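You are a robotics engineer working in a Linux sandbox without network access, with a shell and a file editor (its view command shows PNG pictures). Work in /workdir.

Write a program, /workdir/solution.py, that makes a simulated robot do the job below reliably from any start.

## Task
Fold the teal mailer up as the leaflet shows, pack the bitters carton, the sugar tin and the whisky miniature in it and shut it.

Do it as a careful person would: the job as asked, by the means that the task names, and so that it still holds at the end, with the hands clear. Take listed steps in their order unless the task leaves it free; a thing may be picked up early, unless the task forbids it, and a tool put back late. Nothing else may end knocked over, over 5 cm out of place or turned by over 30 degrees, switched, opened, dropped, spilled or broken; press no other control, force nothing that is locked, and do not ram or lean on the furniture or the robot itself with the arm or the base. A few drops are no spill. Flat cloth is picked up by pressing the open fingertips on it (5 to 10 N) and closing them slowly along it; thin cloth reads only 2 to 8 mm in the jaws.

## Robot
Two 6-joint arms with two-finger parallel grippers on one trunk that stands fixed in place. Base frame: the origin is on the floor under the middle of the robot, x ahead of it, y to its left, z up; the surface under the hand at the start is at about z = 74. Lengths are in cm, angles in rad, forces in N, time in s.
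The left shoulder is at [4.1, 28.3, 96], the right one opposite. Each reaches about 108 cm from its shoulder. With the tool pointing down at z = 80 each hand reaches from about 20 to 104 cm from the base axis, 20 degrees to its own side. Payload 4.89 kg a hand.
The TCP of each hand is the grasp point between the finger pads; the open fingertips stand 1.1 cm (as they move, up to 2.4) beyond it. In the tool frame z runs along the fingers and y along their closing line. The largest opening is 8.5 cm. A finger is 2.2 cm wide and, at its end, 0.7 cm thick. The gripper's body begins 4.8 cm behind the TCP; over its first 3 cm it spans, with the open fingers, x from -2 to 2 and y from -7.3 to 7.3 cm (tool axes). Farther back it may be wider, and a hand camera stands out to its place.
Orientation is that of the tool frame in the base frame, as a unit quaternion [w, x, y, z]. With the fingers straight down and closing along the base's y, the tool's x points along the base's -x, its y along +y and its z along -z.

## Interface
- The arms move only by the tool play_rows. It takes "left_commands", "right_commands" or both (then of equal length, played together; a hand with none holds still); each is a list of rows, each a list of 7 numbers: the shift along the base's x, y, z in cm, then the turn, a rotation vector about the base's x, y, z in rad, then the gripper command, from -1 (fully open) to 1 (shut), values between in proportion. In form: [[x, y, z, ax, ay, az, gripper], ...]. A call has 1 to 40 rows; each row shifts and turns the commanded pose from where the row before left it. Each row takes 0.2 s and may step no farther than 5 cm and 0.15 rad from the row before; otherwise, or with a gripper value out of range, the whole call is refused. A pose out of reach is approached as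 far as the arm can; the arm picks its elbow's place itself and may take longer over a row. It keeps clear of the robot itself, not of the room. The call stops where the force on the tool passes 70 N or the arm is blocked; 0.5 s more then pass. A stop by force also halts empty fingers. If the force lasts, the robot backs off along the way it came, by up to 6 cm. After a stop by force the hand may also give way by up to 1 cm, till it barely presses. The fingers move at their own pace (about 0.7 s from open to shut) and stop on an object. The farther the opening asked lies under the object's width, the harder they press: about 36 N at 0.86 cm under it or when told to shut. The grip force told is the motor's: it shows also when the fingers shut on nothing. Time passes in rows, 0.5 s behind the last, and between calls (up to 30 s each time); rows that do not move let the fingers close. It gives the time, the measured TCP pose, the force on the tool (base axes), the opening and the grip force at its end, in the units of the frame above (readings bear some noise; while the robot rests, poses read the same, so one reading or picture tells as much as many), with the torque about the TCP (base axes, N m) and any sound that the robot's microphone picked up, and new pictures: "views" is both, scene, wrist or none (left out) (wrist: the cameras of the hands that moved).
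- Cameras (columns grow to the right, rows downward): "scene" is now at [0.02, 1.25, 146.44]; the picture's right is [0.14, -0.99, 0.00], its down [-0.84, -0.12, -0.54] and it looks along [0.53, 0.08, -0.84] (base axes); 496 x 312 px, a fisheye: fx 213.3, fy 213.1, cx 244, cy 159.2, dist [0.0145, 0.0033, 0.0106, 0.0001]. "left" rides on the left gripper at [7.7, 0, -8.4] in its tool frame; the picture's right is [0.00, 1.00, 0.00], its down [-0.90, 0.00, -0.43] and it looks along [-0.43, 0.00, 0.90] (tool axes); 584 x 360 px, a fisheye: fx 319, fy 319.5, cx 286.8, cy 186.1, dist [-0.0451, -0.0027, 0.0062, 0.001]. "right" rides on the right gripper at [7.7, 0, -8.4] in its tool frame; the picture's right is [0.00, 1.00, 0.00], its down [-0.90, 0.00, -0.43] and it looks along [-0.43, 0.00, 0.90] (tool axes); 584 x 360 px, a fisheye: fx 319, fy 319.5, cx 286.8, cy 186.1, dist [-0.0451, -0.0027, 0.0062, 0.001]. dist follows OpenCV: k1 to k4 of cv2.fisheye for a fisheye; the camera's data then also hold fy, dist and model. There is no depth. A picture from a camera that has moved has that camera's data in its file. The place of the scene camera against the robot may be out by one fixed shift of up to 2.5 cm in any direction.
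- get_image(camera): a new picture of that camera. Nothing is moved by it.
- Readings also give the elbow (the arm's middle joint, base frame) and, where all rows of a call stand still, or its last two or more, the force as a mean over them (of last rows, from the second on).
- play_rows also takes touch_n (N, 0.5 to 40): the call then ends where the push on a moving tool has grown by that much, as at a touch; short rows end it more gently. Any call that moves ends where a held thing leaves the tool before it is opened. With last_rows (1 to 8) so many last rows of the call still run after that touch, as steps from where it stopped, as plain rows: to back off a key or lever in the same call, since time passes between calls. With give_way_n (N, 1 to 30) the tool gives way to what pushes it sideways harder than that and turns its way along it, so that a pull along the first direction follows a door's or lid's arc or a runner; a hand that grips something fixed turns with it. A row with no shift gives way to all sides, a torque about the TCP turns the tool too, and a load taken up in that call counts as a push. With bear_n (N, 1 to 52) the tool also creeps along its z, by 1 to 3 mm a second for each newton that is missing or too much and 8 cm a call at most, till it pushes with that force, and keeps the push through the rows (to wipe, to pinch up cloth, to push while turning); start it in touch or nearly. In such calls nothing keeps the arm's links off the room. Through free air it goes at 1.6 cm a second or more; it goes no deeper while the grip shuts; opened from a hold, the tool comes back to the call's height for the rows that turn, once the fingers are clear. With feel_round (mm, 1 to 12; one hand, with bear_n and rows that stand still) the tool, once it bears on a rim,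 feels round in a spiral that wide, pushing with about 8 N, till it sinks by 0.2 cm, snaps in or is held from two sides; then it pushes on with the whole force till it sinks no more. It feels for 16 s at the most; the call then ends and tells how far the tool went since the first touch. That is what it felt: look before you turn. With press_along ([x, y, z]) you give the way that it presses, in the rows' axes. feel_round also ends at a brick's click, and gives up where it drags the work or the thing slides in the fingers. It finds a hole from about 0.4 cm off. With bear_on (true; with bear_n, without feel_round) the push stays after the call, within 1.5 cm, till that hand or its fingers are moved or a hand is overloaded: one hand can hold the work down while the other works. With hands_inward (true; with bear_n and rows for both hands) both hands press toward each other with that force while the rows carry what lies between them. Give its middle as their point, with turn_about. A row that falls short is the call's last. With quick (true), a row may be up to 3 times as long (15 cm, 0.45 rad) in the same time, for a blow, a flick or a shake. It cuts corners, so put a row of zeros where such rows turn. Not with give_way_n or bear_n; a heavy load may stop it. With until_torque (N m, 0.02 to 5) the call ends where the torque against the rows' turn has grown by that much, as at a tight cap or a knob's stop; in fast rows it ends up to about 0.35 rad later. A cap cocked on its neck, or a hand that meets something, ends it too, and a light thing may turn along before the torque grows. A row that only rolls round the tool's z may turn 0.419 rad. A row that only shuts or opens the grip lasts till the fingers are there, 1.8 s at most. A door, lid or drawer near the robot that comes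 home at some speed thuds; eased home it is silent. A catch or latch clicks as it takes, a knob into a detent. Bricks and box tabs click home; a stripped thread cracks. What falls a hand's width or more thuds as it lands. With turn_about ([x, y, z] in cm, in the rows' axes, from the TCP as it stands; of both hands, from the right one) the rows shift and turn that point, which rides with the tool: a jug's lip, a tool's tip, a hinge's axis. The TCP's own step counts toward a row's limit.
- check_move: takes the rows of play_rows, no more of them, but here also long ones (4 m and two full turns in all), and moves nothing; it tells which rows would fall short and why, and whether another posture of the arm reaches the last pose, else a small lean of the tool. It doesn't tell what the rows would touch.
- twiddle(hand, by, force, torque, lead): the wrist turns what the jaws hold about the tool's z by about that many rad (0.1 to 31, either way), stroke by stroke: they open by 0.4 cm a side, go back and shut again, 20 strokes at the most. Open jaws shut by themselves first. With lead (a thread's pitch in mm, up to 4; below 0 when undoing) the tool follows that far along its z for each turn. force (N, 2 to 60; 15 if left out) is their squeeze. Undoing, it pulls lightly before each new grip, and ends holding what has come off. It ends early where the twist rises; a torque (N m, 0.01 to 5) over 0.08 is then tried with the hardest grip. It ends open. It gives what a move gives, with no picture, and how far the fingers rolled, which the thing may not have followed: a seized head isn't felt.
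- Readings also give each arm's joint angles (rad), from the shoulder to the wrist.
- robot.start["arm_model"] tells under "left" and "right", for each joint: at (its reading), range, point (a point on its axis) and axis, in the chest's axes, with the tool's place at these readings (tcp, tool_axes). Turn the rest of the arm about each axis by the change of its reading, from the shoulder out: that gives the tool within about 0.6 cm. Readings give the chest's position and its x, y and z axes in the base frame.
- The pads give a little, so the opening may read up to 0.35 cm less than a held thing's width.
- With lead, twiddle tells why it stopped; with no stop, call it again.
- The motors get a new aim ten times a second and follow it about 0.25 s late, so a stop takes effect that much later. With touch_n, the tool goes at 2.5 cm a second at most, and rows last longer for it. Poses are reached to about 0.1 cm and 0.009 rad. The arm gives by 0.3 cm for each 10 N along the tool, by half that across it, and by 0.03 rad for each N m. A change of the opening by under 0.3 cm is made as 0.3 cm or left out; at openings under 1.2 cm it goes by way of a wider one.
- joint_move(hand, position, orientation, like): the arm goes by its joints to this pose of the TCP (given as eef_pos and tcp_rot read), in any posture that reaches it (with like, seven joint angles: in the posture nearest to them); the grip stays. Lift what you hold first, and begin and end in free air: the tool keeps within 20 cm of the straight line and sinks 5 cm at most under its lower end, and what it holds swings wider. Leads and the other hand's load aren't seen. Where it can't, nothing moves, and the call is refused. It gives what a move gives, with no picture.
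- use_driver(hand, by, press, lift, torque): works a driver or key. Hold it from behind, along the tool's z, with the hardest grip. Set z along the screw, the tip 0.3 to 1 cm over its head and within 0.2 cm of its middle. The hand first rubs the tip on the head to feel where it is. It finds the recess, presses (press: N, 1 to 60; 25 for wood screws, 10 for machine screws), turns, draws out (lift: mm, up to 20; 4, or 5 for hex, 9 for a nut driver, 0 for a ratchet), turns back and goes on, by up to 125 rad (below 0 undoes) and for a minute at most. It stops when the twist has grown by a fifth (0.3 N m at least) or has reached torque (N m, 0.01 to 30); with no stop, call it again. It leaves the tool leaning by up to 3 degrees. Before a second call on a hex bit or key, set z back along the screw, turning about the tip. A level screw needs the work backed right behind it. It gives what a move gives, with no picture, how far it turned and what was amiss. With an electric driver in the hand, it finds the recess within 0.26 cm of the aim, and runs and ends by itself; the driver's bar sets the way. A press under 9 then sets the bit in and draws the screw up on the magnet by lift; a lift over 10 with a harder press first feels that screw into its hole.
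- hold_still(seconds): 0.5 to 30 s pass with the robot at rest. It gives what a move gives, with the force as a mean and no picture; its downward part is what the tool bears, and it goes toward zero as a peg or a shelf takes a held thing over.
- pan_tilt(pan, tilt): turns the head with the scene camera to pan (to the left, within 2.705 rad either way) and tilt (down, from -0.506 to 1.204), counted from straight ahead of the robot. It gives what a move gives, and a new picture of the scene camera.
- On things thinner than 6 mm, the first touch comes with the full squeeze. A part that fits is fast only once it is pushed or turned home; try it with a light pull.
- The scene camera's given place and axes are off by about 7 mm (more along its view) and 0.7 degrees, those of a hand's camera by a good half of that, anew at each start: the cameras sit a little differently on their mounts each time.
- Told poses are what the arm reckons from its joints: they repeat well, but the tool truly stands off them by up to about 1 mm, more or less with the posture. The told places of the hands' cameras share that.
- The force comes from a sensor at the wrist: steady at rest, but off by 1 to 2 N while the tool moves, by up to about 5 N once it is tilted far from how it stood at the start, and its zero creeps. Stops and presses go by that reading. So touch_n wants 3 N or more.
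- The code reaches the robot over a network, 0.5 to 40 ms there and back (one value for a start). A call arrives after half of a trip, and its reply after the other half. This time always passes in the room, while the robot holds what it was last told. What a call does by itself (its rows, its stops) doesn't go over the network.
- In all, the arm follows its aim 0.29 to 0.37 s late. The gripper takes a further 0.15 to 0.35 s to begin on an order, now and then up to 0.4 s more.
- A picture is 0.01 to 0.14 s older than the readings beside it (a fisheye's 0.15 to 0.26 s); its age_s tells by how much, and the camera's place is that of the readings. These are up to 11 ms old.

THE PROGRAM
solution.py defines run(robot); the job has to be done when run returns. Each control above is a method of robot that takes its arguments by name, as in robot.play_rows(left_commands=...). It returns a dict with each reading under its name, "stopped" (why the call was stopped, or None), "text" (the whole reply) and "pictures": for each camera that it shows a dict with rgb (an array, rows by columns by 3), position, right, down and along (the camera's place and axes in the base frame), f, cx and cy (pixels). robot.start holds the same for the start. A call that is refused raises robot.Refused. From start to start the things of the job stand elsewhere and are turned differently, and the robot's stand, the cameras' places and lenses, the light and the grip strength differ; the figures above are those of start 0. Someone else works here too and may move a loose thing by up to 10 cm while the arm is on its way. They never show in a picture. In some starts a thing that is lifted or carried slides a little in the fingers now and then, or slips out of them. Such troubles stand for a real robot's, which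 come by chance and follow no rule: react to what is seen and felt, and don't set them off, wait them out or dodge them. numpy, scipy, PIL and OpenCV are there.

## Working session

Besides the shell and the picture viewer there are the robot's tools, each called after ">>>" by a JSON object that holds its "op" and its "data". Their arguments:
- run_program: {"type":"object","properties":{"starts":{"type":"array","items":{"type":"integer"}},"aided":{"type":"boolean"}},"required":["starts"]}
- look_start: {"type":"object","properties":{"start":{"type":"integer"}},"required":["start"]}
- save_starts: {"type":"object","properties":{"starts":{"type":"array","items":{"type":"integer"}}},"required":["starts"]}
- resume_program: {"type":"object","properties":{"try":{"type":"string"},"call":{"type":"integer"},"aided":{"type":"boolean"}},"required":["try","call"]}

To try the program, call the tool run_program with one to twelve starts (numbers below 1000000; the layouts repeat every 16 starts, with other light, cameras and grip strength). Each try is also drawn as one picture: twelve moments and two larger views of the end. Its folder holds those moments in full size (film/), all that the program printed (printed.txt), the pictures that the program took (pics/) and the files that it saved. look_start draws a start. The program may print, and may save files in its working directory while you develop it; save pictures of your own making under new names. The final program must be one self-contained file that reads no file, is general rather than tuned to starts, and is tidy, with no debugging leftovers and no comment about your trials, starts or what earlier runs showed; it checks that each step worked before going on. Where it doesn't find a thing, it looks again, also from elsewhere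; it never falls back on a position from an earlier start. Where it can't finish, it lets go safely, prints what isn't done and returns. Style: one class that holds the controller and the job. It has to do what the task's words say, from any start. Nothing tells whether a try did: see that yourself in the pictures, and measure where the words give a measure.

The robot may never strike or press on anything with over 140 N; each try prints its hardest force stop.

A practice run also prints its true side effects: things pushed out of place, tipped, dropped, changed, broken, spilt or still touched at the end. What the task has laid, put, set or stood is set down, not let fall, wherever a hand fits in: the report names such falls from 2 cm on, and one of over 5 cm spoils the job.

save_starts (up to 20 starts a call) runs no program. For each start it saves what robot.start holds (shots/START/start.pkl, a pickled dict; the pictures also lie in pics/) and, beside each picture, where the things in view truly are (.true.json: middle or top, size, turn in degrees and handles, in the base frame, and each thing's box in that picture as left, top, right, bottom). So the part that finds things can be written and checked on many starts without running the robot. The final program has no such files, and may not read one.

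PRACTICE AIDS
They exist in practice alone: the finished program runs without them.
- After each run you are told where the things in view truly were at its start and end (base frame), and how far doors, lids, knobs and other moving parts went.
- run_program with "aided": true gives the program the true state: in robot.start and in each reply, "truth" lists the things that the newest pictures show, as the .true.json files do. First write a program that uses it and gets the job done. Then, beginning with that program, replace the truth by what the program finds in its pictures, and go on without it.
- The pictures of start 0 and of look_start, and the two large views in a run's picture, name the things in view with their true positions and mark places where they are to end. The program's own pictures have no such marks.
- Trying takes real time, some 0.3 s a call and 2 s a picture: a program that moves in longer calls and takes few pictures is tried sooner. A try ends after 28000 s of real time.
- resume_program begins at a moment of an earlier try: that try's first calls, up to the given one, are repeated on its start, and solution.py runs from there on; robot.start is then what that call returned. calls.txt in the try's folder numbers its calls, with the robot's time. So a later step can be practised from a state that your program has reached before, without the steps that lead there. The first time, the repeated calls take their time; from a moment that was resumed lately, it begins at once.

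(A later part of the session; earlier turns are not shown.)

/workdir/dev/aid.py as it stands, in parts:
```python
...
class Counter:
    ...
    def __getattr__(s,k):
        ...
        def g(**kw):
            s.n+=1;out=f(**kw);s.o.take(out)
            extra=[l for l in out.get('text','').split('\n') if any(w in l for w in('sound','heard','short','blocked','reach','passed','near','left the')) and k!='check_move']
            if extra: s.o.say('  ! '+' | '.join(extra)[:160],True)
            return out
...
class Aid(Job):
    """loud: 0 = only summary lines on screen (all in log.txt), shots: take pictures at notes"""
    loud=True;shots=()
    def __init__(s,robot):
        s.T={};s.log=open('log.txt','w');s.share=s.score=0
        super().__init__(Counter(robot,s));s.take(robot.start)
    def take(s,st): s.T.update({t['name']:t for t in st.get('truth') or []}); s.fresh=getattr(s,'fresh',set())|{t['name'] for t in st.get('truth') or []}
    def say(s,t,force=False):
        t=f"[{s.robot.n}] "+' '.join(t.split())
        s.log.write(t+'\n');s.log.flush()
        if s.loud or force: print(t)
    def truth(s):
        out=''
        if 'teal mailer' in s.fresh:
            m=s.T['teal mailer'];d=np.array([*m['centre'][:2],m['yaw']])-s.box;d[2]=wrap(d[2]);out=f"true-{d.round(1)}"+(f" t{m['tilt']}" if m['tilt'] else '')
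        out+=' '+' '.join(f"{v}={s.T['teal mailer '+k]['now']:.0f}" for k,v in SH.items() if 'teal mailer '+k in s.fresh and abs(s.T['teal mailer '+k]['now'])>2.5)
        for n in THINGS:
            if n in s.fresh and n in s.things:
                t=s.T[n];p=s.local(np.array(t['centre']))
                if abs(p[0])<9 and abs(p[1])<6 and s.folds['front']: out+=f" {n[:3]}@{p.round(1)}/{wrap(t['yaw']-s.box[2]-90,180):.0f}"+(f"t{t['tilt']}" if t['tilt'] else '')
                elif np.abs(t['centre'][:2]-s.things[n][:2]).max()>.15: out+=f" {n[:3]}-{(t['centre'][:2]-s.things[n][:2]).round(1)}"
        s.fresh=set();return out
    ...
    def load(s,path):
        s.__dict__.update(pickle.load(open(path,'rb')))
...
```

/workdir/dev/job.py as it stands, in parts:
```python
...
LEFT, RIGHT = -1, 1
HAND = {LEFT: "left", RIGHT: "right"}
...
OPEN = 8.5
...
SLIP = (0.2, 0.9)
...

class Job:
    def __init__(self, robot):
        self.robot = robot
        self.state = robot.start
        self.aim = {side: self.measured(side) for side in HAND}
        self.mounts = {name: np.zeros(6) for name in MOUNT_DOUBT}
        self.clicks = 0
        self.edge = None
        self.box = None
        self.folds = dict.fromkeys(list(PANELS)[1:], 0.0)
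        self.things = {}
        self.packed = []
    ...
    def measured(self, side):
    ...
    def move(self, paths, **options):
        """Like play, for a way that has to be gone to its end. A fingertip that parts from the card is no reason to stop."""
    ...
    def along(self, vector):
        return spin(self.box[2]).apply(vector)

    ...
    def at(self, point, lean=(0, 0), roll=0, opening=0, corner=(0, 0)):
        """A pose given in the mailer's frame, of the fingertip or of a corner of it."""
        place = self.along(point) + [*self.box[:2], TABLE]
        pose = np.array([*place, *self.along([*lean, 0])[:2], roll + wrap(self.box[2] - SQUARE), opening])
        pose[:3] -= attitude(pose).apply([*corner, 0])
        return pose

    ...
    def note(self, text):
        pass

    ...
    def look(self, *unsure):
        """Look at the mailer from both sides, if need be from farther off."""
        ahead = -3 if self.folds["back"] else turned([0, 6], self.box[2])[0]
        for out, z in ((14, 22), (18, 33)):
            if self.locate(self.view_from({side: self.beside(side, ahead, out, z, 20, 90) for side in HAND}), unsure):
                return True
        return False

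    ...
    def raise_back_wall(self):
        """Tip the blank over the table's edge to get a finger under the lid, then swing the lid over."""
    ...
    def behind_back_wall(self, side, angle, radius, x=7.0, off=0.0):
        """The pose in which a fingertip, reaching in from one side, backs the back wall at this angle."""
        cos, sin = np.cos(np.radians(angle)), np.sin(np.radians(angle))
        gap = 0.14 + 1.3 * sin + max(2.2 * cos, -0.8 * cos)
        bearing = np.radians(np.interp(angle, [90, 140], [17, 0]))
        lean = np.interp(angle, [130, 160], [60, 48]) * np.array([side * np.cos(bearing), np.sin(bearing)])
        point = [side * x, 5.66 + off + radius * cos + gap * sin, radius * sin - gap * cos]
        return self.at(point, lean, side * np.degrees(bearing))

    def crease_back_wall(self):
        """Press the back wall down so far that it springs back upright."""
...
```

```bash
cd /workdir; grep -v '^\[[0-9]*\] ! stopped in row 2 ' runs/040_start2/log.txt | cut -c1-260 | head -70
```

```text
[9] seen True 0.95 [ 74.81 -1.08 -42.27] | true-[-0. 0.1 0.3] whi-[0.8 0.1] bit-[0.9 0. ]
[9] slid:
[18] seen True 0.92 [ 67.02 -0.52 -85.54] | true-[-0. 0. 0.5] whi-[0.8 0.1] bit-[0.9 0. ]
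[18] slid:
[27] seen True 0.92 [ 66.22 -0.19 -89.97] | true-[-0. 0.1 -0. ] whi-[0.8 0.1] bit-[0.9 0. ]
[27] slid:
[29] tipped: l[-12.16 26.19 5.98]F[2. 1. 4.]w8.5 r[ 2.59 -10.15 0.1 ]F[-0. -1. 3.]w8.5 true-[-0.2 0.1 -0. ] t11 F=-3 whi-[0.8 0.1] bit-[0.9 0. ]
[30] under: l[-3.77 26.2 5.97]F[1. 0. 3.]w8.5 r[ 2.58 -10.16 0.11]F[-0. -1. 3.]w8.5 true-[-0.2 0.1 -0. ] t11 F=-3 whi-[0.8 0.1] bit-[0.9 0. ]
[31] resting: l[-3.77 26.2 5.97]F[1. 0. 2.]w8.5 r[ 2.59 -3.29 1.99]F[-1. -2. 1.]w8.5 true-[-0.1 -0. -0. ] t6 whi-[0.8 0.1] bit-[0.9 0. ]
[33] held: l[-3.78 26.17 5.99]F[1. 0. 2.]w8.5 r[ 2.57 -3.27 1. ]F[ 0. -1. 24.]w8.5 true-[-0. -0. -0.] B=8 Lid=5 whi-[0.8 0.1] bit-[0.9 0. ]
[35] over: l[-5.87 -8.1 15.3 ]F[1. 1. 4.]w2.9 r[ 2.6 -3.24 0.99]F[ 1. -0. 26.]w8.5 true-[-0. -0. -0.] B=124 Lid=8 whi-[0.8 0.1] bit-[0.9 0. ]
[37] back: r[ 2.59 -3.25 0.99]F[ 1. -0. 26.]w8.5 true-[-0. -0. -0.] B=65 whi-[0.8 0.1] bit-[0.9 0. ]
[41] behind: l[-7.04 10.64 3.44]F[ 1. -0. 2.]w0.0 r[17.96 0.08 0.54]F[-0. -7. 29.]w8.5 true-[-0.3 -0. -0. ] B=67 whi-[0.8 0.1] bit-[0.9 0. ]
[42] 143: l[-7.09 3.03 4.16]F[0. 3. 5.]w0.0 r[17.96 0.09 0.54]F[-1. -7. 29.]w8.5 true-[-0.3 -0. -0. ] B=134 whi-[0.8 0.1] bit-[0.9 0. ]
[43] over: l[-7.04 2.46 3.83]F[2. 4. 5.]w0.0 r[17.95 0.1 0.54]F[-1. -6. 29.]w8.5 true-[-0.4 -0. -0. ] B=139 LBe=-7 RBe=-7 whi-[0.8 0.1] bit-[0.9 0. ]
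[44] crept: l[-7.04 2.45 3.84]F[2. 3. 5.]w0.0 r[17.95 0.11 0.54]F[-1. -6. 29.]w8.5 true-[-0.4 -0. -0. ] B=139 LBe=-7 RBe=-7 whi-[0.8 0.1] bit-[0.9 0. ]
[46] back: l[-20.02 9.04 5.07]F[ 1. -0. 3.]w0.0 r[20.01 0.02 7.29]F[-0. -0. 0.]w8.5 true-[-0.4 -0.1 -0. ] B=81 whi-[0.8 0.1] bit-[0.9 0. ]
[50] seen True 0.87 [ 65.76 -0.37 -90.07] B:81 | true-[0. 0.1 0.1] whi-[0.8 0.1] bit-[0.9 0. ]
[50] == fold_back_wall() True t=146 real 210
[59] seen True 0.88 [ 60.81 0.11 -89.81] B:76 | true-[-0. 0.1 -0.2] whi-[0.8 0.1] bit-[0.9 0. ]
[59] slid:
[63] over: l[-4.88 -2.64 2.62]F[-1. -7. 7.]w0.0 r[3.46 1.98 0.36]F[ 3. -4. 25.]w8.5 true-[ 0.2 0.1 -0.2] F=143 B=76 LFe=-16 RFe=-16 whi-[0.8 0.1] bit-[0.9 0. ]
[66] back: r[10.1 -2.03 14.78]F[0. 0. 0.]w8.5 true-[ 0.2 0.1 -0.2] F=85 B=76 LFe=-8 RFe=-8 whi-[0.8 0.1] bit-[0.9 0. ]
[70] seen True 0.83 [ 61.03 0.17 -90.2 ] F:85 B:77 | true-[-0. 0. 0.2] LFe=-8 RFe=-8 whi-[0.8 0.1] bit-[0.9 0. ]
[70] == fold_front_wall() True t=193 real 93
[72] pinched: r[ 2.96 -5.5 3.27]F[-1. -0. -0.]w0.3 true-[ 0.2 -0.1 0.2] F=90 B=75 LFe=-8 RFe=-8 whi-[0.8 0.1] bit-[0.9 0. ]
[76] ear over: l[-6.02 2.96 3.03]F[-0. 0. 0.]w0.0 r[ 3.04 -5.46 3.19]F[ 0. -1. 10.]w0.3 true-[ 0.2 -0.2 -1. ] F=90 B=74 LFe=-8 RFe=-8 LBe=140 whi-[0.8 0.1] bit-[0.9 0. ]
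[80] ear over: l[-6.07 -2.25 3. ]F[-1. 1. 0.]w0.0 r[ 3.01 -5.53 3.15]F[ 1. -1. 5.]w0.3 true-[ 0.1 -0.1 0. ] F=90 B=67 LFe=149 RFe=-8 LBe=80 whi-[0.8 0.1] bit-[0.9 0. ]
[90] seen True 0.85 [ 65.76 -0.17 -90.39] F:85 B:68 LFe:87 LBe:80 | true-[0. 0.1 0.4] F=85 B=68 LFe=87 RFe=-8 LBe=80 whi-[0.8 0.1] bit-[0.9 0. ]
[90] == fold_ears(-1,) True t=242 real 141
[92] pinched: l[-3. -5.56 3.15]F[-0. 0. 1.]w0.3 true-[0.1 0.2 0.4] F=90 B=68 LFe=87 RFe=-8 LBe=80 whi-[0.8 0.1] bit-[0.9 0. ]
[95] ear over: l[-3.02 -5.55 3.08]F[-2. 0. 6.]w0.3 r[6.03 2.9 3.02]F[ 1. -1. -0.]w0.0 true-[0.1 0.2 0.4] F=90 B=76 LFe=87 RFe=-8 LBe=80 RBe=141 whi-[0.8 0.1] bit-[0.9 0. ]
[99] ear over: l[-3.02 -5.59 3.01]F[1. 0. 7.]w0.3 r[ 6.06 -2.36 3.04]F[1. 1. 0.]w0.0 true-[0. 0.2 0.4] F=90 B=67 LFe=87 RFe=150 LBe=79 RBe=80 whi-[0.8 0.1] bit-[0.9 0. ]
[109] seen True 0.86 [ 65.84 -0.08 -90.21] F:86 B:69 LFe:87 LBe:80 RFe:87 RBe:80 | true-[0.1 0.1 0.2] F=85 B=69 LFe=87 RFe=88 LBe=79 RBe=80 whi-[0.8 0.1] bit-[0.9 0. ]
[109] == fold_ears(1,) True t=289 real 138
[111] pinched: l[-2.96 -5.67 3.23]F[-1. -1. -0.]w0.3 true-[0.1 0.1 0.2] F=90 B=69 LFe=86 RFe=88 LBe=79 RBe=80 whi-[0.8 0.1] bit-[0.9 0. ]
[114] seat: l[-3. -5.71 3.19]F[-2. -3. 7.]w0.3 r[7.06 6.31 6.72]F[1. 5. 2.]w0.0 true-[-0. 0.1 0.2] t2 F=92 B=92 LFe=86 RFe=88 LBe=79 RBe=80 whi-[0.8 0.1] bit-[0.9 0. ]
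[115] seated: l[-2.97 -5.65 3.19]F[-2. -1. 11.]w0.3 r[20.02 12.35 5. ]F[-2. 2. -0.]w0.0 true-[0.1 0.1 0.2] F=90 B=80 LFe=86 RFe=88 LBe=79 whi-[0.8 0.1] bit-[0.9 0. ]
[116] rocked: l[-3.88 -5.71 4.6 ]F[1. 1. 1.]w0.3 r[26.89 -0.11 3.71]F[-2. 0. 0.]w0.0 true-[-0. 0.4 0.2] t13 F=90 B=78 LO=12 LFe=86 RFe=88 LBe=79 RBe=80 whi-[0.8 0.1] bit-[0.9 0. ]
[118] borne: l[-2.95 -5.56 3.19]F[ 2. -2. 13.]w0.3 r[20.95 -0.11 2.71]F[ 0. 1. -1.]w0.0 true-[0.1 0.1 0.2] F=90 B=78 RO=14 RT=8 RI=7 LFe=86 RFe=88 LBe=79 RBe=80 whi-[0.8 0.1] bit-[0.9 0. ]
[119] raised: l[-2.99 -5.48 3.16]F[-3. -2. 13.]w0.3 r[11.33 -0.12 11.43]F[ 1. 0. -0.]w0.0 true-[0.2 0.1 0.2] F=90 B=76 RO=81 RT=6 RI=6 LFe=86 RFe=89 LBe=79 RBe=87 whi-[0.8 0.1] bit-[0.9 0. ]
[122] over: l[-2.99 -5.47 3.14]F[-1. -2. 14.]w0.3 r[ 7.85 -0.11 3.2 ]F[-0. -0. 4.]w3.2 true-[0.3 0.1 0.2] F=90 B=77 RO=90 RT=54 RI=94 LFe=86 RFe=90 LBe=79 RBe=92 whi-[0.8 0.1] bit-[0.9 0. ]
[124] squeezed: l[-2.86 -5.46 3.15]F[ 3. -1. 15.]w0.3 r[ 9.02 -0.17 3.07]F[ 1. -0. 3.]w1.0 true-[ 0.3 -0. 0.2] F=90 B=79 RO=90 RT=55 RI=123 LFe=86 RFe=90 LBe=79 RBe=90 whi-[0.8 0.1] bit-[0.9 0. ]
[127] foot: l[-2.65 -5.5 3.14]F[ 8. 1. 12.]w0.3 r[10.45 -2.97 1.5 ]F[-12. -1. -4.]w3.1 true-[ 0.2 -0.3 -0.8] F=90 B=81 RO=90 RT=58 RI=122 LFe=86 RFe=90 LBe=79 RBe=90 whi-[0.8 0.1] bit-[0.9 0. ]
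[129] ! stopped in row 12 (right hand): the held thing left the tool; the commanded pose is now the measured one
[131] squeezed: l[-2.93 -5.46 3.12]F[2. 2. 0.]w0.3 r[8.99 0.01 2.86]F[-1. -2. -0.]w0.9 true-[ 0.3 -0. 0.2] F=90 B=81 RO=90 RT=57 RI=122 LFe=86 RFe=90 LBe=79 RBe=90 whi-[0.8 0.1] bit-[0.9 0. ]
[134] foot: l[-2.69 -5.44 3.16]F[8. 3. 0.]w0.3 r[10.43 0.98 1.61]F[-8. -3. -0.]w3.1 true-[ 0.3 -0.3 -0.8] F=90 B=81 RO=90 RT=60 RI=120 LFe=86 RFe=90 LBe=79 RBe=90 whi-[0.8 0.1] bit-[0.9 0. ]
[137] squeezed: l[-2.9 -5.49 3.13]F[2. 0. 0.]w0.3 r[9.04 0. 2.82]F[-3. -1. -0.]w0.9 true-[ 0.2 -0. 0.2] F=90 B=81 RO=90 RT=58 RI=122 LFe=86 RFe=90 LBe=79 RBe=90 whi-[0.8 0.1] bit-[0.9 0. ]
[140] foot: l[-2.67 -5.47 3.17]F[9. 2. 1.]w0.3 r[10.46 -1.02 1.59]F[-10. -2. -0.]w3.1 true-[ 0.2 -0.3 -0.8] t1 F=90 B=81 RO=90 RT=60 RI=120 LFe=86 RFe=90 LBe=79 RBe=90 whi-[0.8 0.1] bit-[0.9 0. ]
[144] pressed: l[-2.93 -5.52 3.14]F[ 1. 2. -1.]w0.3 r[8.77 0.07 7.02]F[-2. -8. 33.]w0.0 true-[ 0.2 -0. 0.2] F=89 B=81 RO=52 RT=33 RI=83 LFe=86 RFe=88 LBe=79 RBe=85 whi-[0.8 0.1] bit-[0.9 0. ]
[153] seen True 0.85 [ 65.98 -0.12 -90.26] F:86 B:77 LFe:87 LBe:80 RBe:70 RO:50 RT:27 | true-[0. 0. 0.3] F=85 B=77 RO=51 RT=33 RI=72 LFe=86 RFe=88 LBe=79 RBe=80 whi-[0.8 0.1] bit-[0.9 0. ]
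[153] == fold_side_wall(1,) False t=377 real 267
[155] pinched: l[-3.05 -5.64 3.22]F[-0. -0. -0.]w0.3 true-[0. 0.1 0.3] F=90 B=76 RO=51 RI=72 LFe=86 RFe=88 LBe=79 RBe=80 whi-[0.8 0.1] bit-[0.9 0. ]
[158] seat: l[-3.07 -5.64 3.18]F[ 0. -0. 6.]w0.3 r[7.15 6.44 6.67]F[-1. 4. 0.]w0.0 true-[0. 0. 0.3] t2 F=92 B=92 RO=49 RT=33 RI=72 LFe=86 RFe=88 LBe=79 RBe=88 whi-[0.8 0.1] bit-[0.9 0. ]
[159] seated: l[-3.07 -5.6 3.18]F[-1. -0. 7.]w0.3 r[20.12 12.48 4.97]F[-1. 1. 0.]w0.0 true-[0.1 0.1 0.3] F=90 B=80 RT=33 RI=72 LFe=86 RFe=88 LBe=79 whi-[0.8 0.1] bit-[0.9 0. ]
[160] rocked: l[-3.87 -5.72 4.45]F[ 1. -0. 7.]w0.3 r[26.92 -0.04 3.69]F[-1. 0. 1.]w0.0 true-[-0.1 0.3 0.3] t12 F=90 B=80 LO=12 RO=49 RI=72 LFe=86 RFe=88 LBe=79 RBe=80 whi-[0.8 0.1] bit-[0.9 0. ]
[162] borne: l[-2.97 -5.7 3.19]F[-3. -4. 23.]w0.3 r[20.97 0.02 2.69]F[-1. 1. 1.]w0.0 true-[0. 0. 0.3] F=90 B=79 RO=49 RT=33 RI=72 LFe=86 RFe=88 LBe=79 RBe=80 whi-[0.8 0.1] bit-[0.9 0. ]
[163] raised: l[-2.96 -5.68 3.17]F[-0. -3. 23.]w0.3 r[11.43 -0.03 11.47]F[ 1. -0. -0.]w0.0 true-[0. 0. 0.3] F=90 B=79 RO=49 RT=33 RI=72 LFe=86 RFe=88 LBe=79 RBe=80 whi-[0.8 0.1] bit-[0.9 0. ]
[166] over: l[-2.95 -5.59 3.17]F[ 0. -3. 9.]w0.3 r[7.17 0.05 6.81]F[ 0. -0. 4.]w5.0 true-[0.1 0. 0.3] F=90 B=79 RO=55 RT=38 RI=77 LFe=86 RFe=88 LBe=79 RBe=88 whi-[0.8 0.1] bit-[0.9 0. ]
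[167] ! stopped in row 23 (right hand): the force on the tool passed its limit at 74 N (the readings are from after the stop); the commanded pose is now the measured on
[175] seen True 0.87 [ 66.18 -0.16 -90.26] F:86 B:81 LFe:87 LBe:80 RBe:70 RO:51 RT:27 RI:80 | true-[0. 0.1 0.3] F=85 B=81 RO=52 RT=35 RI=72 LFe=86 RFe=88 LBe=79 RBe=80 whi-[0.8 0.1] bit-[0.9 0. ]
[175] == fold_side_wall(1,) False t=429 real 131
[177] pinched: l[-2.99 -5.56 3.08]F[ 1. -0. -0.]w0.3 true-[0.1 0.2 0.3] F=90 B=79 RO=52 RI=72 LFe=86 RFe=88 LBe=79 RBe=80 whi-[0.8 0.1] bit-[0.9 0. ]
[180] seat: l[-3.01 -5.55 3.04]F[-1. -2. 8.]w0.3 r[7.11 6.42 6.75]F[0. 5. 2.]w0.0 true-[0.1 0.1 0.3] t2 F=92 B=92 RO=49 RT=35 RI=72 LFe=86 RFe=88 LBe=79 RBe=88 whi-[0.8 0.1] bit-[0.9 0. ]
[181] seated: l[-3. -5.51 3.06]F[-1. -1. 9.]w0.3 r[20.02 12.38 4.99]F[-2. 1. 0.]w0.0 true-[0.2 0.2 0.3] F=90 B=81 RT=35 RI=72 LFe=86 RFe=88 LBe=79 whi-[0.8 0.1] bit-[0.9 0. ]
[182] rocked: l[-3.8 -5.57 4.51]F[1. 0. 1.]w0.3 r[26.9 -0.05 3.71]F[-2. 1. 0.]w0.0 true-[0.1 0.3 0.3] t13 F=90 B=79 LO=12 RO=49 RI=72 LFe=86 RFe=88 LBe=79 RBe=80 whi-[0.8 0.1] bit-[0.9 0. ]
[184] borne: l[-2.97 -5.52 3.05]F[-2. -2. 16.]w0.3 r[20.93 -0.06 2.78]F[-1. 1. -0.]w0.0 true-[0.2 0.1 0.3] F=90 B=78 RO=49 RT=35 RI=72 LFe=86 RFe=88 LBe=79 RBe=80 whi-[0.8 0.1] bit-[0.9 0. ]
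[185] raised: l[-2.99 -5.49 3.03]F[-0. -2. 16.]w0.3 r[11.34 -0.14 11.53]F[ 0. -0. -0.]w0.0 true-[0.2 0.1 0.3] F=90 B=78 RO=49 RT=35 RI=72 LFe=86 RFe=88 LBe=79 RBe=80 whi-[0.8 0.1] bit-[0.9 0. ]
[188] over: l[-3. -5.4 3.04]F[-0. 0. 0.]w0.3 r[7.02 0.06 6.83]F[ 1. -1. 2.]w5.2 true-[0.3 0.2 0.3] F=90 B=77 RO=52 RT=38 RI=77 LFe=86 RFe=88 LBe=79 RBe=85 whi-[0.8 0.1] bit-[0.9 0. ]
[189] ! stopped in row 23 (right hand): the force on the tool passed its limit at 71 N (the readings are from after the stop); the commanded pose is now the measured on
```

View /workdir/runs/040_start2/film.png

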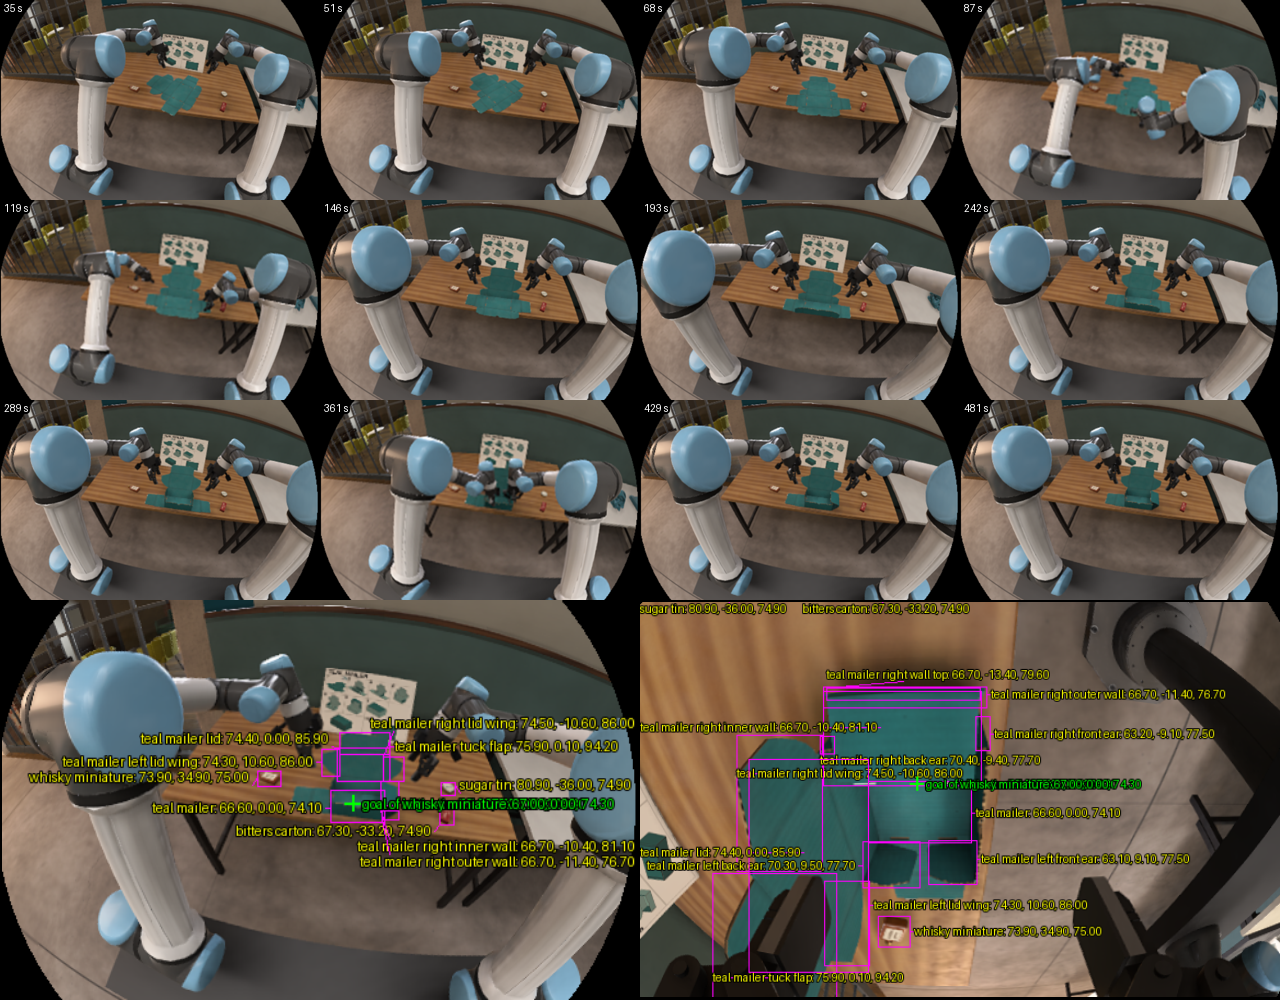

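```bash
cd /workdir; grep -n "def crease_back_wall" -A22 dev/job_v1.py; grep -n "def seat_back" -A14 dev/job_v1.py; for r in 026 027 028 033 034; do echo == $r; grep -h -i -E "over|crept|back|seat|squeez|foot|press" runs/${r}_start0/printed.txt | cut -c1-220 | head -14; done
```

```text
213:    def crease_back_wall(self):
214-        """Press the back wall down so far that it springs back upright."""
215-        def weight(z):
216-            return self.at([18, 0, z], (20, 0), 90, OPEN)
217-
218-        self.move({RIGHT: [self.shifted(RIGHT, [0, -1, 3]), self.at([12, -6, 8], (15, -25), 30, OPEN), weight(6), weight(1.3)],
219-                   LEFT: [self.behind_back_wall(LEFT, 58, 5.5, x) for x in (20, 18, 7)]})
220-        self.hold_down(RIGHT, 30)
221-        path = [self.behind_back_wall(LEFT, angle, np.interp(angle, [100, 140], [5.5, 4.6])) for angle in np.linspace(63, 173, 12)]
222-        self.move({LEFT: path[:9]}, step=1.2)
223-        self.note("143")
224-        self.move({LEFT: path[9:]}, step=0.4, wait=2)
225-        self.note("over")
226-        self.robot.hold_still(seconds=8)
227-        self.note("crept")
228-        self.move({LEFT: path[:1:-1]}, step=1.2)
229-        self.move({LEFT: [self.behind_back_wall(LEFT, 75, 6, 20)], RIGHT: [self.shifted(RIGHT, [2, 0, 8])]})
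230-        self.note("back")
231-
232-    def raise_front_wall(self):
233-        """Catch the overhanging front wall from below and fold it well past upright."""
234-        lean = 28
235-
302:    def seat_back_wall(self, side):
303-        """Push the back wall upright from behind: its ears must lie low for the side wall to go over them."""
304-        path = [self.behind_back_wall(side, angle, 6.5, x) for angle, x in ((65, 20), (65, 7), (80, 7), (97, 7))]
305-        self.move({side: path[:2]})
306-        self.move({side: path[2:]}, step=0.8, wait=3)
307-        self.note("seat")
308-        self.move({side: path[1::-1]})
309-        self.note("seated")
310-
311-    def under_side_flap(self, side, angle, opening=0.0):
312-        """The pose in which the back of a finger bears the side flap's end at this angle."""
313-        a = np.radians(angle)
314-        lean = np.clip(80 - angle, 0, 55)
315-        end = np.array([9.33 + 13.3 * np.cos(a) + 0.14 * np.sin(a), 0.14 + 13.3 * np.sin(a) - 0.14 * np.cos(a)])
316-        x, z = end + spin(-lean).apply([1.4, -2.0, 0])[:2]
== 026
[29] over: l[-6.97 -1.18 4.16]F[ 1.8 6.5 15.9]w0.0 box[ 55.5 2.8 -90. ] t0 B=145 Lid=35 LBe=-16 RBe=-16
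[35] back: l[-19.96 8.96 7.6 ]F[-0.3 -2.4 -0.4]w0.0 box[ 55.5 2.8 -90. ] t0 LBe=-13 RBe=-13
== 027
[9] over: l[-7.19 1.85 3.24]F[-1.2 11. 39.9]w0.0 box[ 54.8 1.4 -91. ] t1 B=145 LO=2 RO=-4 RI=2 LBe=-15 RBe=-16
[12] crept: l[-7.19 1.85 3.24]F[-1.2 11. 39.9]w0.0 box[ 54.8 1.4 -91. ] t2 B=146 LO=3 RO=-6 RT=2 RI=3 LBe=-20 RBe=-24
[16] back: l[-20.08 9.11 5.24]F[-0.5 -2. -0.5]w0.0 box[ 54.8 1.3 -91. ] t0 LBe=-6 RBe=-10
[29] over: l[-4.97 -2.7 2.57]F[-2. -8.6 10. ]w0.0 F=143 B=81 LFe=-17 RFe=-17 LBe=-6 RBe=-10
[33] back: l[-23.95 -6.09 17.98]F[ 0.1 -0.7 -0.2]w0.0 F=85 B=81 RFe=-8 LBe=-6 RBe=-10
[42] ear over: l[-6.23 2.55 2.98]F[-2.4 -2.4 0. ]w0.0 r[ 3.21 -5.63 2.7 ]F[ 4. -0.3 6.5]w0.3 box[ 56.1 2.6 -91. ] t0 F=90 B=80 LFe=-8 RFe=-8 LBe=138 LW=84
[47] ear over: l[-6.23 -2.56 3. ]F[-1.9 -0.5 0.3]w0.0 r[ 3.12 -5.63 2.72]F[ 1.4 -0.4 7. ]w0.3 F=90 B=79 LFe=150 RFe=-8 LBe=81 LW=87
== 028
[3] ear over: l[-6.1 2.84 2.97]F[-1.8 -1.7 -0.3]w0.0 box[ 56. 2.8 -91. ] t0 F=90 B=80 LFe=-8 RFe=-8 LBe=145
[8] ear over: l[-6.14 -2.37 3. ]F[-1.3 -0.4 -0.1]w0.0 F=90 B=76 LFe=149 RFe=-8 LBe=84
[15] seat: l[-7.08 6.41 6.65]F[ 0.3 -1.8 -0.4]w0.0 box[ 55.9 3. -90. ] t1 F=90 B=92 LFe=87 RFe=-8 LBe=84 RBe=-10
[17] seated: l[-20.08 10.42 4.94]F[-0.3 -3.1 -0.4]w0.0 F=90 B=85 LFe=87 RFe=-8 RBe=-10
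[28] over 89: l[-7.48 0.01 7.41]F[ 0.1 -0. 1.6]w6.0 F=90 B=82 LO=90 LT=70 LI=14 LFe=90 RFe=-9 LBe=90
[31] over 110: l[-7.16 0.03 5.72]F[ 0.1 -0.4 2.8]w5.2 F=90 B=83 LO=90 LT=82 LI=22 LFe=90 RFe=-9 LBe=90
[34] over 130: l[-7.44 -0.05 4.19]F[ 0.7 -0.2 2.2]w4.4 F=90 B=84 LO=90 LT=88 LI=36 LFe=90 RFe=-9 LBe=90
[37] over 150: l[-8.02 0.03 3.08]F[ 1.5 -0.4 2. ]w3.2 F=90 B=84 LO=90 LT=92 LI=55 LFe=90 RFe=-9 LBe=90
[40] over 170: l[-8.58 0.01 2.69]F[ 3.9 -3.2 10.4]w2.1 F=90 B=85 LO=89 LT=93 LI=70 LFe=90 RFe=-9 LBe=89
[43] over 180: l[-8.81 0.04 2.72]F[10.5 -2.3 13.3]w1.8 box[ 56. 3.1 -90. ] t0 F=90 B=85 LO=89 LT=83 LI=84 LFe=90 RFe=-9 LBe=89
[46] squeezed: l[-8.84 0.05 2.72]F[ 8.7 -2.3 14.1]w1.8 box[ 56. 3.1 -90. ] t0 F=90 B=85 LO=89 LT=82 LI=86 LFe=90 RFe=-9 LBe=89
== 033
[3] foot: l[-10.46 -0.4 0.96]F[ 8.6 -1.4 4.5]w3.1 box[ 56. 3.3 -89. ] t0 F=90 B=84 LO=90 LT=77 LI=103 LFe=90 RFe=-9 RBe=-9
[8] pressed: l[-8.86 0.04 6.63]F[ 0.1 -9.2 30. ]w0.0 F=90 B=88 LO=90 LT=93 LI=88 LFe=90 RFe=-9 RBe=-9
[21] ear over: r[6.13 2.91 2.86]F[ 2.5 -0.1 0.8]w0.0 box[ 56.2 3.1 -90. ] t0 F=90 B=89 LO=90 LT=92 LI=88 LFe=90 RFe=-9 RBe=150
[26] ear over: r[ 6.09 -2.43 2.95]F[1.7 1.6 0.4]w0.0 box[ 56.2 3.1 -90. ] t0 F=90 B=89 LO=90 LT=92 LI=88 LFe=90 RFe=153 RBe=88
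[42] over: r[7.88 0.04 2.99]F[-0.6 -0.5 2.9]w3.2 box[ 56.2 3.1 -90. ] t0 F=90 LO=90 LT=91 LI=88 RO=90 RT=99 RI=48 LFe=90 RFe=90 RBe=90
[45] squeezed: r[ 8.87 -0.04 3.04]F[-4.9 -0.7 4.8]w1.5 box[ 56.2 3. -90. ] t0 F=90 LO=90 LT=91 LI=88 RO=89 RT=76 RI=95 LFe=90 RFe=90 RBe=90
[49] foot: r[10.37 -0.46 1.05]F[-9.1 -0.5 6.4]w3.1 box[ 56.1 2.8 -90. ] t0 F=90 LO=90 LT=91 LI=88 RO=90 RT=69 RI=110 LFe=90 RFe=90 RBe=90
[54] pressed: r[ 8.88 -0. 6.94]F[ 4.2 -7.3 36.6]w0.0 box[ 56.2 3.1 -90. ] t0 F=90 LO=90 LT=91 LI=88 RO=90 RT=70 RI=109 LFe=90 RFe=90 RBe=90
== 034
[22] pressed: r[8.95 0.05 6.73]F[ 1.7 -7.2 33. ]w0.0 F=90 LO=90 LT=91 LI=88 RO=90 RT=93 RI=87 LFe=90 RFe=90 RBe=90
```

```bash
cd /workdir
python3 - <<'E'
s=open('dev/job.py').read()
old=s[s.index("        path = [self.behind_back_wall(LEFT, angle, np.interp(angle, [100, 140]"):s.index("        self.move({LEFT: [self.behind_back_wall(LEFT, 75, 6, 20)]")]
new='''        path = [self.behind_back_wall(LEFT, angle, np.interp(angle, [100, 140], [5.5, 4.9])) for angle in np.linspace(63, 143, 9)]
        self.move({LEFT: path}, step=1.2)
        self.note("143")
        self.move({LEFT: [self.aim[LEFT]]}, wait=39, bear_n=self.CREASE, press_along=[0, 0, -1])
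        self.note("crept")
        self.move({LEFT: path[:1:-1]}, step=1.2)
'''
s=s.replace(old,new)
s=s.replace("class Job:\n","class Job:\n    CREASE = 22\n\n")
open('dev/job.py','w').write(s)
s=open('dev/aid.py').read()
s=s.replace("elif np.abs(t['centre'][:2]-s.things[n][:2]).max()>.15:","elif s.far and np.abs(t['centre'][:2]-s.things[n][:2]).max()>.15:").replace("loud=True;shots=()","loud=True;shots=();far=False")
s=s.replace("if any(w in l for w in('sound','heard','short','blocked','reach','passed','near','left the')) and k!='check_move']","if any(w in l for w in('sound','heard','short','blocked','reach','passed','near','left the')) and k!='check_move' and 'row 2 (' not in l]")
open('dev/aid.py','w').write(s)
E
cat > solution.py <<'E'
import sys; sys.path.insert(0,'/workdir/dev')
from aid import *
def run(robot):
    j=Aid(robot); j.load('/workdir/runs/037_start2/state32.pkl'); j.loud=False
    j.aim={s:j.measured(s) for s in HAND}; j.box=np.array([66.22,-.19,-89.97])
    j.raise_back_wall(); j.loud=True
    for n in (14,22,32):
        j.CREASE=n
        j.crease_back_wall()
        j.folds['back']=82; j.look('back')
        j.move({RIGHT:[j.at([12,-6,10],(15,-25),30,OPEN)]})
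E
```

```text
(no output)
```

>>> {"op": "resume_program", "data": {"try": "040_start2", "call": 59, "aided": true}}

```text
start 2: the program ran to its end; ended at 217 s after 49 calls; force stops 0; side effects: none; picture: runs/041_start2/film.png
truly, at the start (base frame, cm): teal mailer middle [77.2, -2.3, 74.1], turned -23.0 degrees; bitters carton middle [67.3, -33.2, 74.9], turned 158.0 degrees; teal mailer inside top [77.4, -1.9, 74.3], turned -23.0 degrees; sugar tin middle [66.2, -21.1, 74.9], turned 107.0 degrees; whisky miniature middle [73.9, 34.9, 75.0], turned 73.0 degrees; teal mailer left back ear middle [70.0, 10.2, 74.1], turned to 0.0 degrees (shut 90.0, open 0.0); teal mailer left lid wing middle [74.3, 18.1, 74.1], turned to 0.0 degrees (shut 90.0, open 0.0); teal mailer left inner wall middle [59.0, 5.3, 74.1], turned to -0.0 degrees (shut 90.0, open 0.0); teal mailer left wall top middle [62.3, 4.0, 74.1], turned to -0.0 degrees (shut 90.0, open 0.0); teal mailer left outer wall middle [65.6, 2.6, 74.1], turned to -0.0 degrees (shut 90.0, open 0.0); teal mailer left front ear middle [63.2, -5.9, 74.1], turned to -0.0 degrees (shut 90.0, open 0.0); teal mailer lid middle [84.0, 14.0, 74.1], turned to -0.0 degrees (shut 90.0, open 0.0); teal mailer back wall middle [80.7, 5.9, 74.1], turned to -0.0 degrees (shut 90.0, open 0.0); teal mailer front wall middle [73.8, -10.5, 74.1], turned to 0.0 degrees (shut 90.0, open 0.0); teal mailer tuck flap middle [87.3, 21.7, 74.1], turned to -0.0 degrees (shut 90.0, open 0.0); teal mailer right lid wing middle [93.8, 9.9, 74.1], turned to 0.0 degrees (shut 90.0, open 0.0)
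truly, at the end (base frame, cm): teal mailer middle [65.9, -0.5, 74.1], turned -90.0 degrees; bitters carton middle [67.3, -33.2, 74.9], turned 158.0 degrees; teal mailer inside top [66.3, -0.5, 74.3], turned -90.0 degrees; sugar tin middle [80.9, -36.0, 74.9], turned 107.0 degrees; whisky miniature middle [73.9, 34.9, 75.0], turned 73.0 degrees; teal mailer right front ear middle [57.1, -12.0, 74.2], turned to 0.3 degrees (shut 90.0, open 0.0); teal mailer right outer wall middle [65.9, -13.1, 74.2], turned to 0.1 degrees (shut 90.0, open 0.0); teal mailer right wall top middle [65.9, -16.7, 74.2], turned to -0.6 degrees (shut 90.0, open 0.0); teal mailer right lid wing middle [73.1, -11.1, 86.1], turned to 0.3 degrees (shut 90.0, open 0.0); teal mailer right inner wall middle [65.9, -20.2, 74.1], turned to 0.6 degrees (shut 90.0, open 0.0); teal mailer right back ear middle [72.0, -12.0, 77.2], turned to -0.9 degrees (shut 90.0, open 0.0); teal mailer left lid wing middle [73.1, 10.1, 86.1], turned to 1.4 degrees (shut 90.0, open 0.0); teal mailer front wall middle [57.0, -0.5, 74.2], turned to 1.1 degrees (shut 90.0, open 0.0); teal mailer tuck flap middle [74.1, -0.5, 94.4], turned to 0.5 degrees (shut 90.0, open 0.0); teal mailer lid middle [73.1, -0.5, 86.0], turned to 0.9 degrees (shut 90.0, open 0.0); teal mailer back wall middle [72.0, -0.5, 77.4], turned to 82.1 degrees (shut 90.0, open 0.0)
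truly, parts that move: teal mailer left back ear turns from 90 (shut) to 0 (open) degrees: 0 at the start, -6.4 to 0.6 on the way, -1.2 at the end; teal mailer left lid wing turns from 90 (shut) to 0 (open) degrees: 0 at the start, 0 to 1.4 on the way, 1.4 at the end; teal mailer left inner wall turns from 90 (shut) to 0 (open) degrees: -0 at the start, -0 to 0.4 on the way, 0.2 at the end; teal mailer left wall top turns from 90 (shut) to 0 (open) degrees: -0 at the start, -0.4 to -0 on the way, -0.2 at the end; teal mailer left outer wall turns from 90 (shut) to 0 (open) degrees: -0 at the start, -0 to 1 on the way, 0.5 at the end; teal mailer left front ear turns from 90 (shut) to 0 (open) degrees: -0 at the start, -0 to 0.4 on the way, 0.4 at the end; teal mailer lid turns from 90 (shut) to 0 (open) degrees: -0 at the start, -0 to 8.3 on the way, 0.9 at the end; teal mailer back wall turns from 90 (shut) to 0 (open) degrees: -0 at the start, -0.5 to 140.8 on the way, 82.1 at the end
[14] behind: l[-7.05 10.56 3.48]F[ 1. -0. 3.]w0.0 r[17.98 0.09 0.55]F[-1. -7. 30.]w8.5 true-[-0.2 -0. -0. ] B=68
[15] 143: l[-7.11 2.75 4.37]F[2. 3. 5.]w0.0 r[17.98 0.1 0.55]F[-1. -7. 29.]w8.5 true-[-0.3 -0. -0. ] B=135
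[16] crept: l[-7.1 2.77 3.83]F[ 2. 1. 13.]w0.0 r[17.98 0.11 0.55]F[-1. -6. 29.]w8.5 true-[-0.3 -0. -0. ] B=139 LBe=-5 RBe=-6
[18] back: l[-20.02 9.23 5.28]F[1. 0. 2.]w0.0 r[19.97 0.05 7.36]F[-0. -0. -0.]w8.5 true-[-0.3 -0.1 -0. ] B=80
[22] seen True 0.86 [ 65.88 -0.34 -90.39] B:80 | true-[0. 0. 0.4]
[27] behind: l[-6.98 10.7 3.28]F[1. 0. 3.]w0.0 r[17.95 0.02 0.56]F[-1. -8. 31.]w8.5 true-[0. 0. 0.4] B=80
[28] 143: l[-7.02 2.92 4.26]F[1. 5. 5.]w0.0 r[17.95 0.03 0.56]F[-1. -7. 31.]w8.5 true-[0. 0. 0.4] B=136
[29] crept: l[-7.04 2.96 3.69]F[-1. 3. 22.]w0.0 r[17.95 0.04 0.56]F[-1. -6. 30.]w8.5 true-[0. 0. 0.4] B=140 LBe=-5 RBe=-8
[31] back: l[-19.95 9.08 5.26]F[ 1. -0. 2.]w0.0 r[19.99 0.01 7.25]F[ 0. -0. -0.]w8.5 true-[ 0. -0.1 0.4] B=81
[35] seen True 0.86 [ 65.84 -0.48 -90.14] B:82 | true-[0.1 0.1 0.1]
[40] behind: l[-6.98 10.52 3.37]F[1. 1. 3.]w0.0 r[18. 0.04 0.59]F[-0. -8. 31.]w8.5 true-[0.1 0.1 0.1] B=81
[41] 143: l[-7.03 2.75 4.38]F[0. 3. 5.]w0.0 r[17.99 0.05 0.57]F[-1. -7. 31.]w8.5 true-[0.1 0.1 0.1] B=136
[42] crept: l[-7.04 2.76 3.73]F[ 0. -1. 32.]w0.0 r[18. 0.06 0.59]F[-1. -5. 30.]w8.5 true-[0.1 0.1 0.1] t1 B=141 RO=-3 LBe=-6 RBe=-10
[44] back: l[-20.01 9.12 5.21]F[1. 0. 3.]w0.0 r[20.05 -0.06 7.31]F[-1. -0. 0.]w8.5 true-[ 0.1 -0. 0.1] B=82
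[48] seen True 0.87 [ 65.85 -0.57 -90.14] B:83 | true-[0.1 0.1 0.1]
```

```bash
cd /workdir; python3 - <<'E'
s=open('dev/job.py').read()
s=s.replace("lean = np.interp(angle, [130, 160], [60, 48])","lean = np.interp(angle, [120, 143], [60, 38])")
s=s.replace("bear_n=self.CREASE, press_along=[0, 0, -1])","bear_n=self.CREASE, press_along=list(self.along([0, -0.4, -0.92])))")
open('dev/job.py','w').write(s)
E
sed -i 's/(14,22,32)/(12,18,26)/' solution.py
```

```text
(no output)
```

>>> {"op": "resume_program", "data": {"try": "040_start2", "call": 59, "aided": true}}

```text
start 2: the program ran to its end; ended at 222 s after 49 calls; force stops 0; side effects: none; picture: runs/042_start2/film.png
truly, at the start (base frame, cm): teal mailer middle [77.2, -2.3, 74.1], turned -23.0 degrees; bitters carton middle [67.3, -33.2, 74.9], turned 158.0 degrees; teal mailer inside top [77.4, -1.9, 74.3], turned -23.0 degrees; sugar tin middle [66.2, -21.1, 74.9], turned 107.0 degrees; whisky miniature middle [73.9, 34.9, 75.0], turned 73.0 degrees; teal mailer left back ear middle [70.0, 10.2, 74.1], turned to 0.0 degrees (shut 90.0, open 0.0); teal mailer left lid wing middle [74.3, 18.1, 74.1], turned to 0.0 degrees (shut 90.0, open 0.0); teal mailer left inner wall middle [59.0, 5.3, 74.1], turned to -0.0 degrees (shut 90.0, open 0.0); teal mailer left wall top middle [62.3, 4.0, 74.1], turned to -0.0 degrees (shut 90.0, open 0.0); teal mailer left outer wall middle [65.6, 2.6, 74.1], turned to -0.0 degrees (shut 90.0, open 0.0); teal mailer left front ear middle [63.2, -5.9, 74.1], turned to -0.0 degrees (shut 90.0, open 0.0); teal mailer lid middle [84.0, 14.0, 74.1], turned to -0.0 degrees (shut 90.0, open 0.0); teal mailer back wall middle [80.7, 5.9, 74.1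], turned to -0.0 degrees (shut 90.0, open 0.0); teal mailer front wall middle [73.8, -10.5, 74.1], turned to 0.0 degrees (shut 90.0, open 0.0); teal mailer tuck flap middle [87.3, 21.7, 74.1], turned to -0.0 degrees (shut 90.0, open 0.0); teal mailer right lid wing middle [93.8, 9.9, 74.1], turned to 0.0 degrees (shut 90.0, open 0.0)
truly, at the end (base frame, cm): teal mailer middle [66.0, -0.5, 74.2], turned -90.0 degrees; bitters carton middle [67.3, -33.2, 74.9], turned 158.0 degrees; teal mailer inside top [66.4, -0.5, 74.3], turned -90.0 degrees; sugar tin middle [80.9, -36.0, 74.9], turned 107.0 degrees; whisky miniature middle [73.9, 34.9, 75.0], turned 73.0 degrees; teal mailer right front ear middle [57.2, -11.9, 74.2], turned to 0.3 degrees (shut 90.0, open 0.0); teal mailer right lid wing middle [71.5, -11.1, 86.2], turned to 0.3 degrees (shut 90.0, open 0.0); teal mailer right outer wall middle [65.9, -13.1, 74.2], turned to 0.0 degrees (shut 90.0, open 0.0); teal mailer right wall top middle [65.9, -16.7, 74.2], turned to -0.5 degrees (shut 90.0, open 0.0); teal mailer left lid wing middle [71.6, 10.1, 86.2], turned to 1.4 degrees (shut 90.0, open 0.0); teal mailer right inner wall middle [65.9, -20.2, 74.2], turned to 0.5 degrees (shut 90.0, open 0.0); teal mailer right back ear middle [72.4, -11.9, 77.3], turned to -18.5 degrees (shut 90.0, open 0.0); teal mailer front wall middle [57.1, -0.4, 74.2], turned to 1.1 degrees (shut 90.0, open 0.0); teal mailer tuck flap middle [71.5, -0.5, 94.5], turned to 0.5 degrees (shut 90.0, open 0.0); teal mailer lid middle [71.6, -0.5, 86.1], turned to 1.0 degrees (shut 90.0, open 0.0); teal mailer back wall middle [71.6, -0.5, 77.4], turned to 89.6 degrees (shut 90.0, open 0.0)
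truly, parts that move: teal mailer left back ear turns from 90 (shut) to 0 (open) degrees: 0 at the start, -33.6 to 0.6 on the way, -12.5 at the end; teal mailer left lid wing turns from 90 (shut) to 0 (open) degrees: 0 at the start, 0 to 1.4 on the way, 1.4 at the end; teal mailer left inner wall turns from 90 (shut) to 0 (open) degrees: -0 at the start, -0 to 0.2 on the way, 0.2 at the end; teal mailer left wall top turns from 90 (shut) to 0 (open) degrees: -0 at the start, -0.2 to -0 on the way, -0.2 at the end; teal mailer left outer wall turns from 90 (shut) to 0 (open) degrees: -0 at the start, -0 to 0.1 on the way, 0 at the end; teal mailer left front ear turns from 90 (shut) to 0 (open) degrees: -0 at the start, -0 to 0.4 on the way, 0.3 at the end; teal mailer lid turns from 90 (shut) to 0 (open) degrees: -0 at the start, -0 to 8.3 on the way, 1 at the end; teal mailer back wall turns from 90 (shut) to 0 (open) degrees: -0 at the start, -0.5 to 150.3 on the way, 89.6 at the end
[14] behind: l[-7.03 10.6 3.38]F[ 0. -1. 2.]w0.0 r[18. 0.09 0.55]F[-1. -8. 30.]w8.5 true-[-0.3 -0. -0. ] B=67
[15] 143: l[-7. 2.79 4.29]F[1. 2. 3.]w0.0 r[18. 0.1 0.55]F[-1. -7. 29.]w8.5 true-[-0.3 -0. -0. ] B=134
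[16] crept: l[-7.02 2.26 3.36]F[ 2. 2. 12.]w0.0 r[18. 0.11 0.55]F[-1. -6. 29.]w8.5 true-[-0.3 -0. -0. ] B=145 LBe=-19 RBe=-19
[18] back: l[-19.96 9.14 5.24]F[ 1. -0. 3.]w0.0 r[19.93 0.03 7.34]F[-1. 0. -0.]w8.5 true-[-0.3 -0.1 -0. ] B=84 LBe=-5 RBe=-5
[22] seen True 0.81 [ 65.89 -0.35 -90.37] B:84 | true-[0. 0. 0.4] LBe=-5 RBe=-5
[27] behind: l[-6.96 10.72 3.39]F[1. 0. 3.]w0.0 r[18.13 -0.02 0.58]F[-1. -8. 31.]w8.5 true-[0.1 0. 0.4] B=83 LBe=-5 RBe=-5
[28] 143: l[-6.96 2.82 4.24]F[1. 2. 2.]w0.0 r[18.13 -0.01 0.57]F[-1. -7. 30.]w8.5 true-[0.1 0. 0.4] B=137 LBe=-5 RBe=-5
[29] crept: l[-6.95 2.16 3.05]F[ 1. 2. 19.]w0.0 r[18.13 -0. 0.57]F[-1. -5. 30.]w8.5 true-[0.1 0. 0.4] B=150 LBe=-33 RBe=-33
[31] back: l[-19.99 9.18 5.19]F[ 2. -1. 3.]w0.0 r[20.14 -0.02 7.28]F[-1. 0. 0.]w8.5 true-[ 0.1 -0.1 0.4] B=88 LBe=-10 RBe=-14
[35] seen True 0.81 [ 65.9 -0.45 -90.35] | true-[0.1 0.1 0.3] LBe=-10 RBe=-14
[40] behind: l[-7.08 10.61 3.32]F[1. 0. 3.]w0.0 r[18.02 -0.04 0.56]F[-1. -8. 31.]w8.5 true-[0.1 0.1 0.3] B=88 LBe=-10 RBe=-14
[41] 143: l[-7.12 2.74 4.2 ]F[0. 2. 2.]w0.0 r[18.03 -0.03 0.56]F[-2. -7. 31.]w8.5 true-[0.1 0.1 0.3] B=138 LBe=-11 RBe=-14
[42] crept: l[-7.07 2.06 3.03]F[ 1. 5. 28.]w0.0 r[18.03 -0.02 0.56]F[-2. -6. 30.]w8.5 true-[0.1 0.1 0.3] B=150 LBe=-34 RBe=-37
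[44] back: l[-20.01 9.11 5.31]F[1. 0. 2.]w0.0 r[20.06 -0.07 7.29]F[-1. -0. -0.]w8.5 true-[ 0.1 -0. 0.3] B=90 LBe=-12 RBe=-18
[48] seen True 0.81 [ 65.92 -0.55 -90.36] | true-[0.1 0. 0.4] LBe=-12 RBe=-18
```

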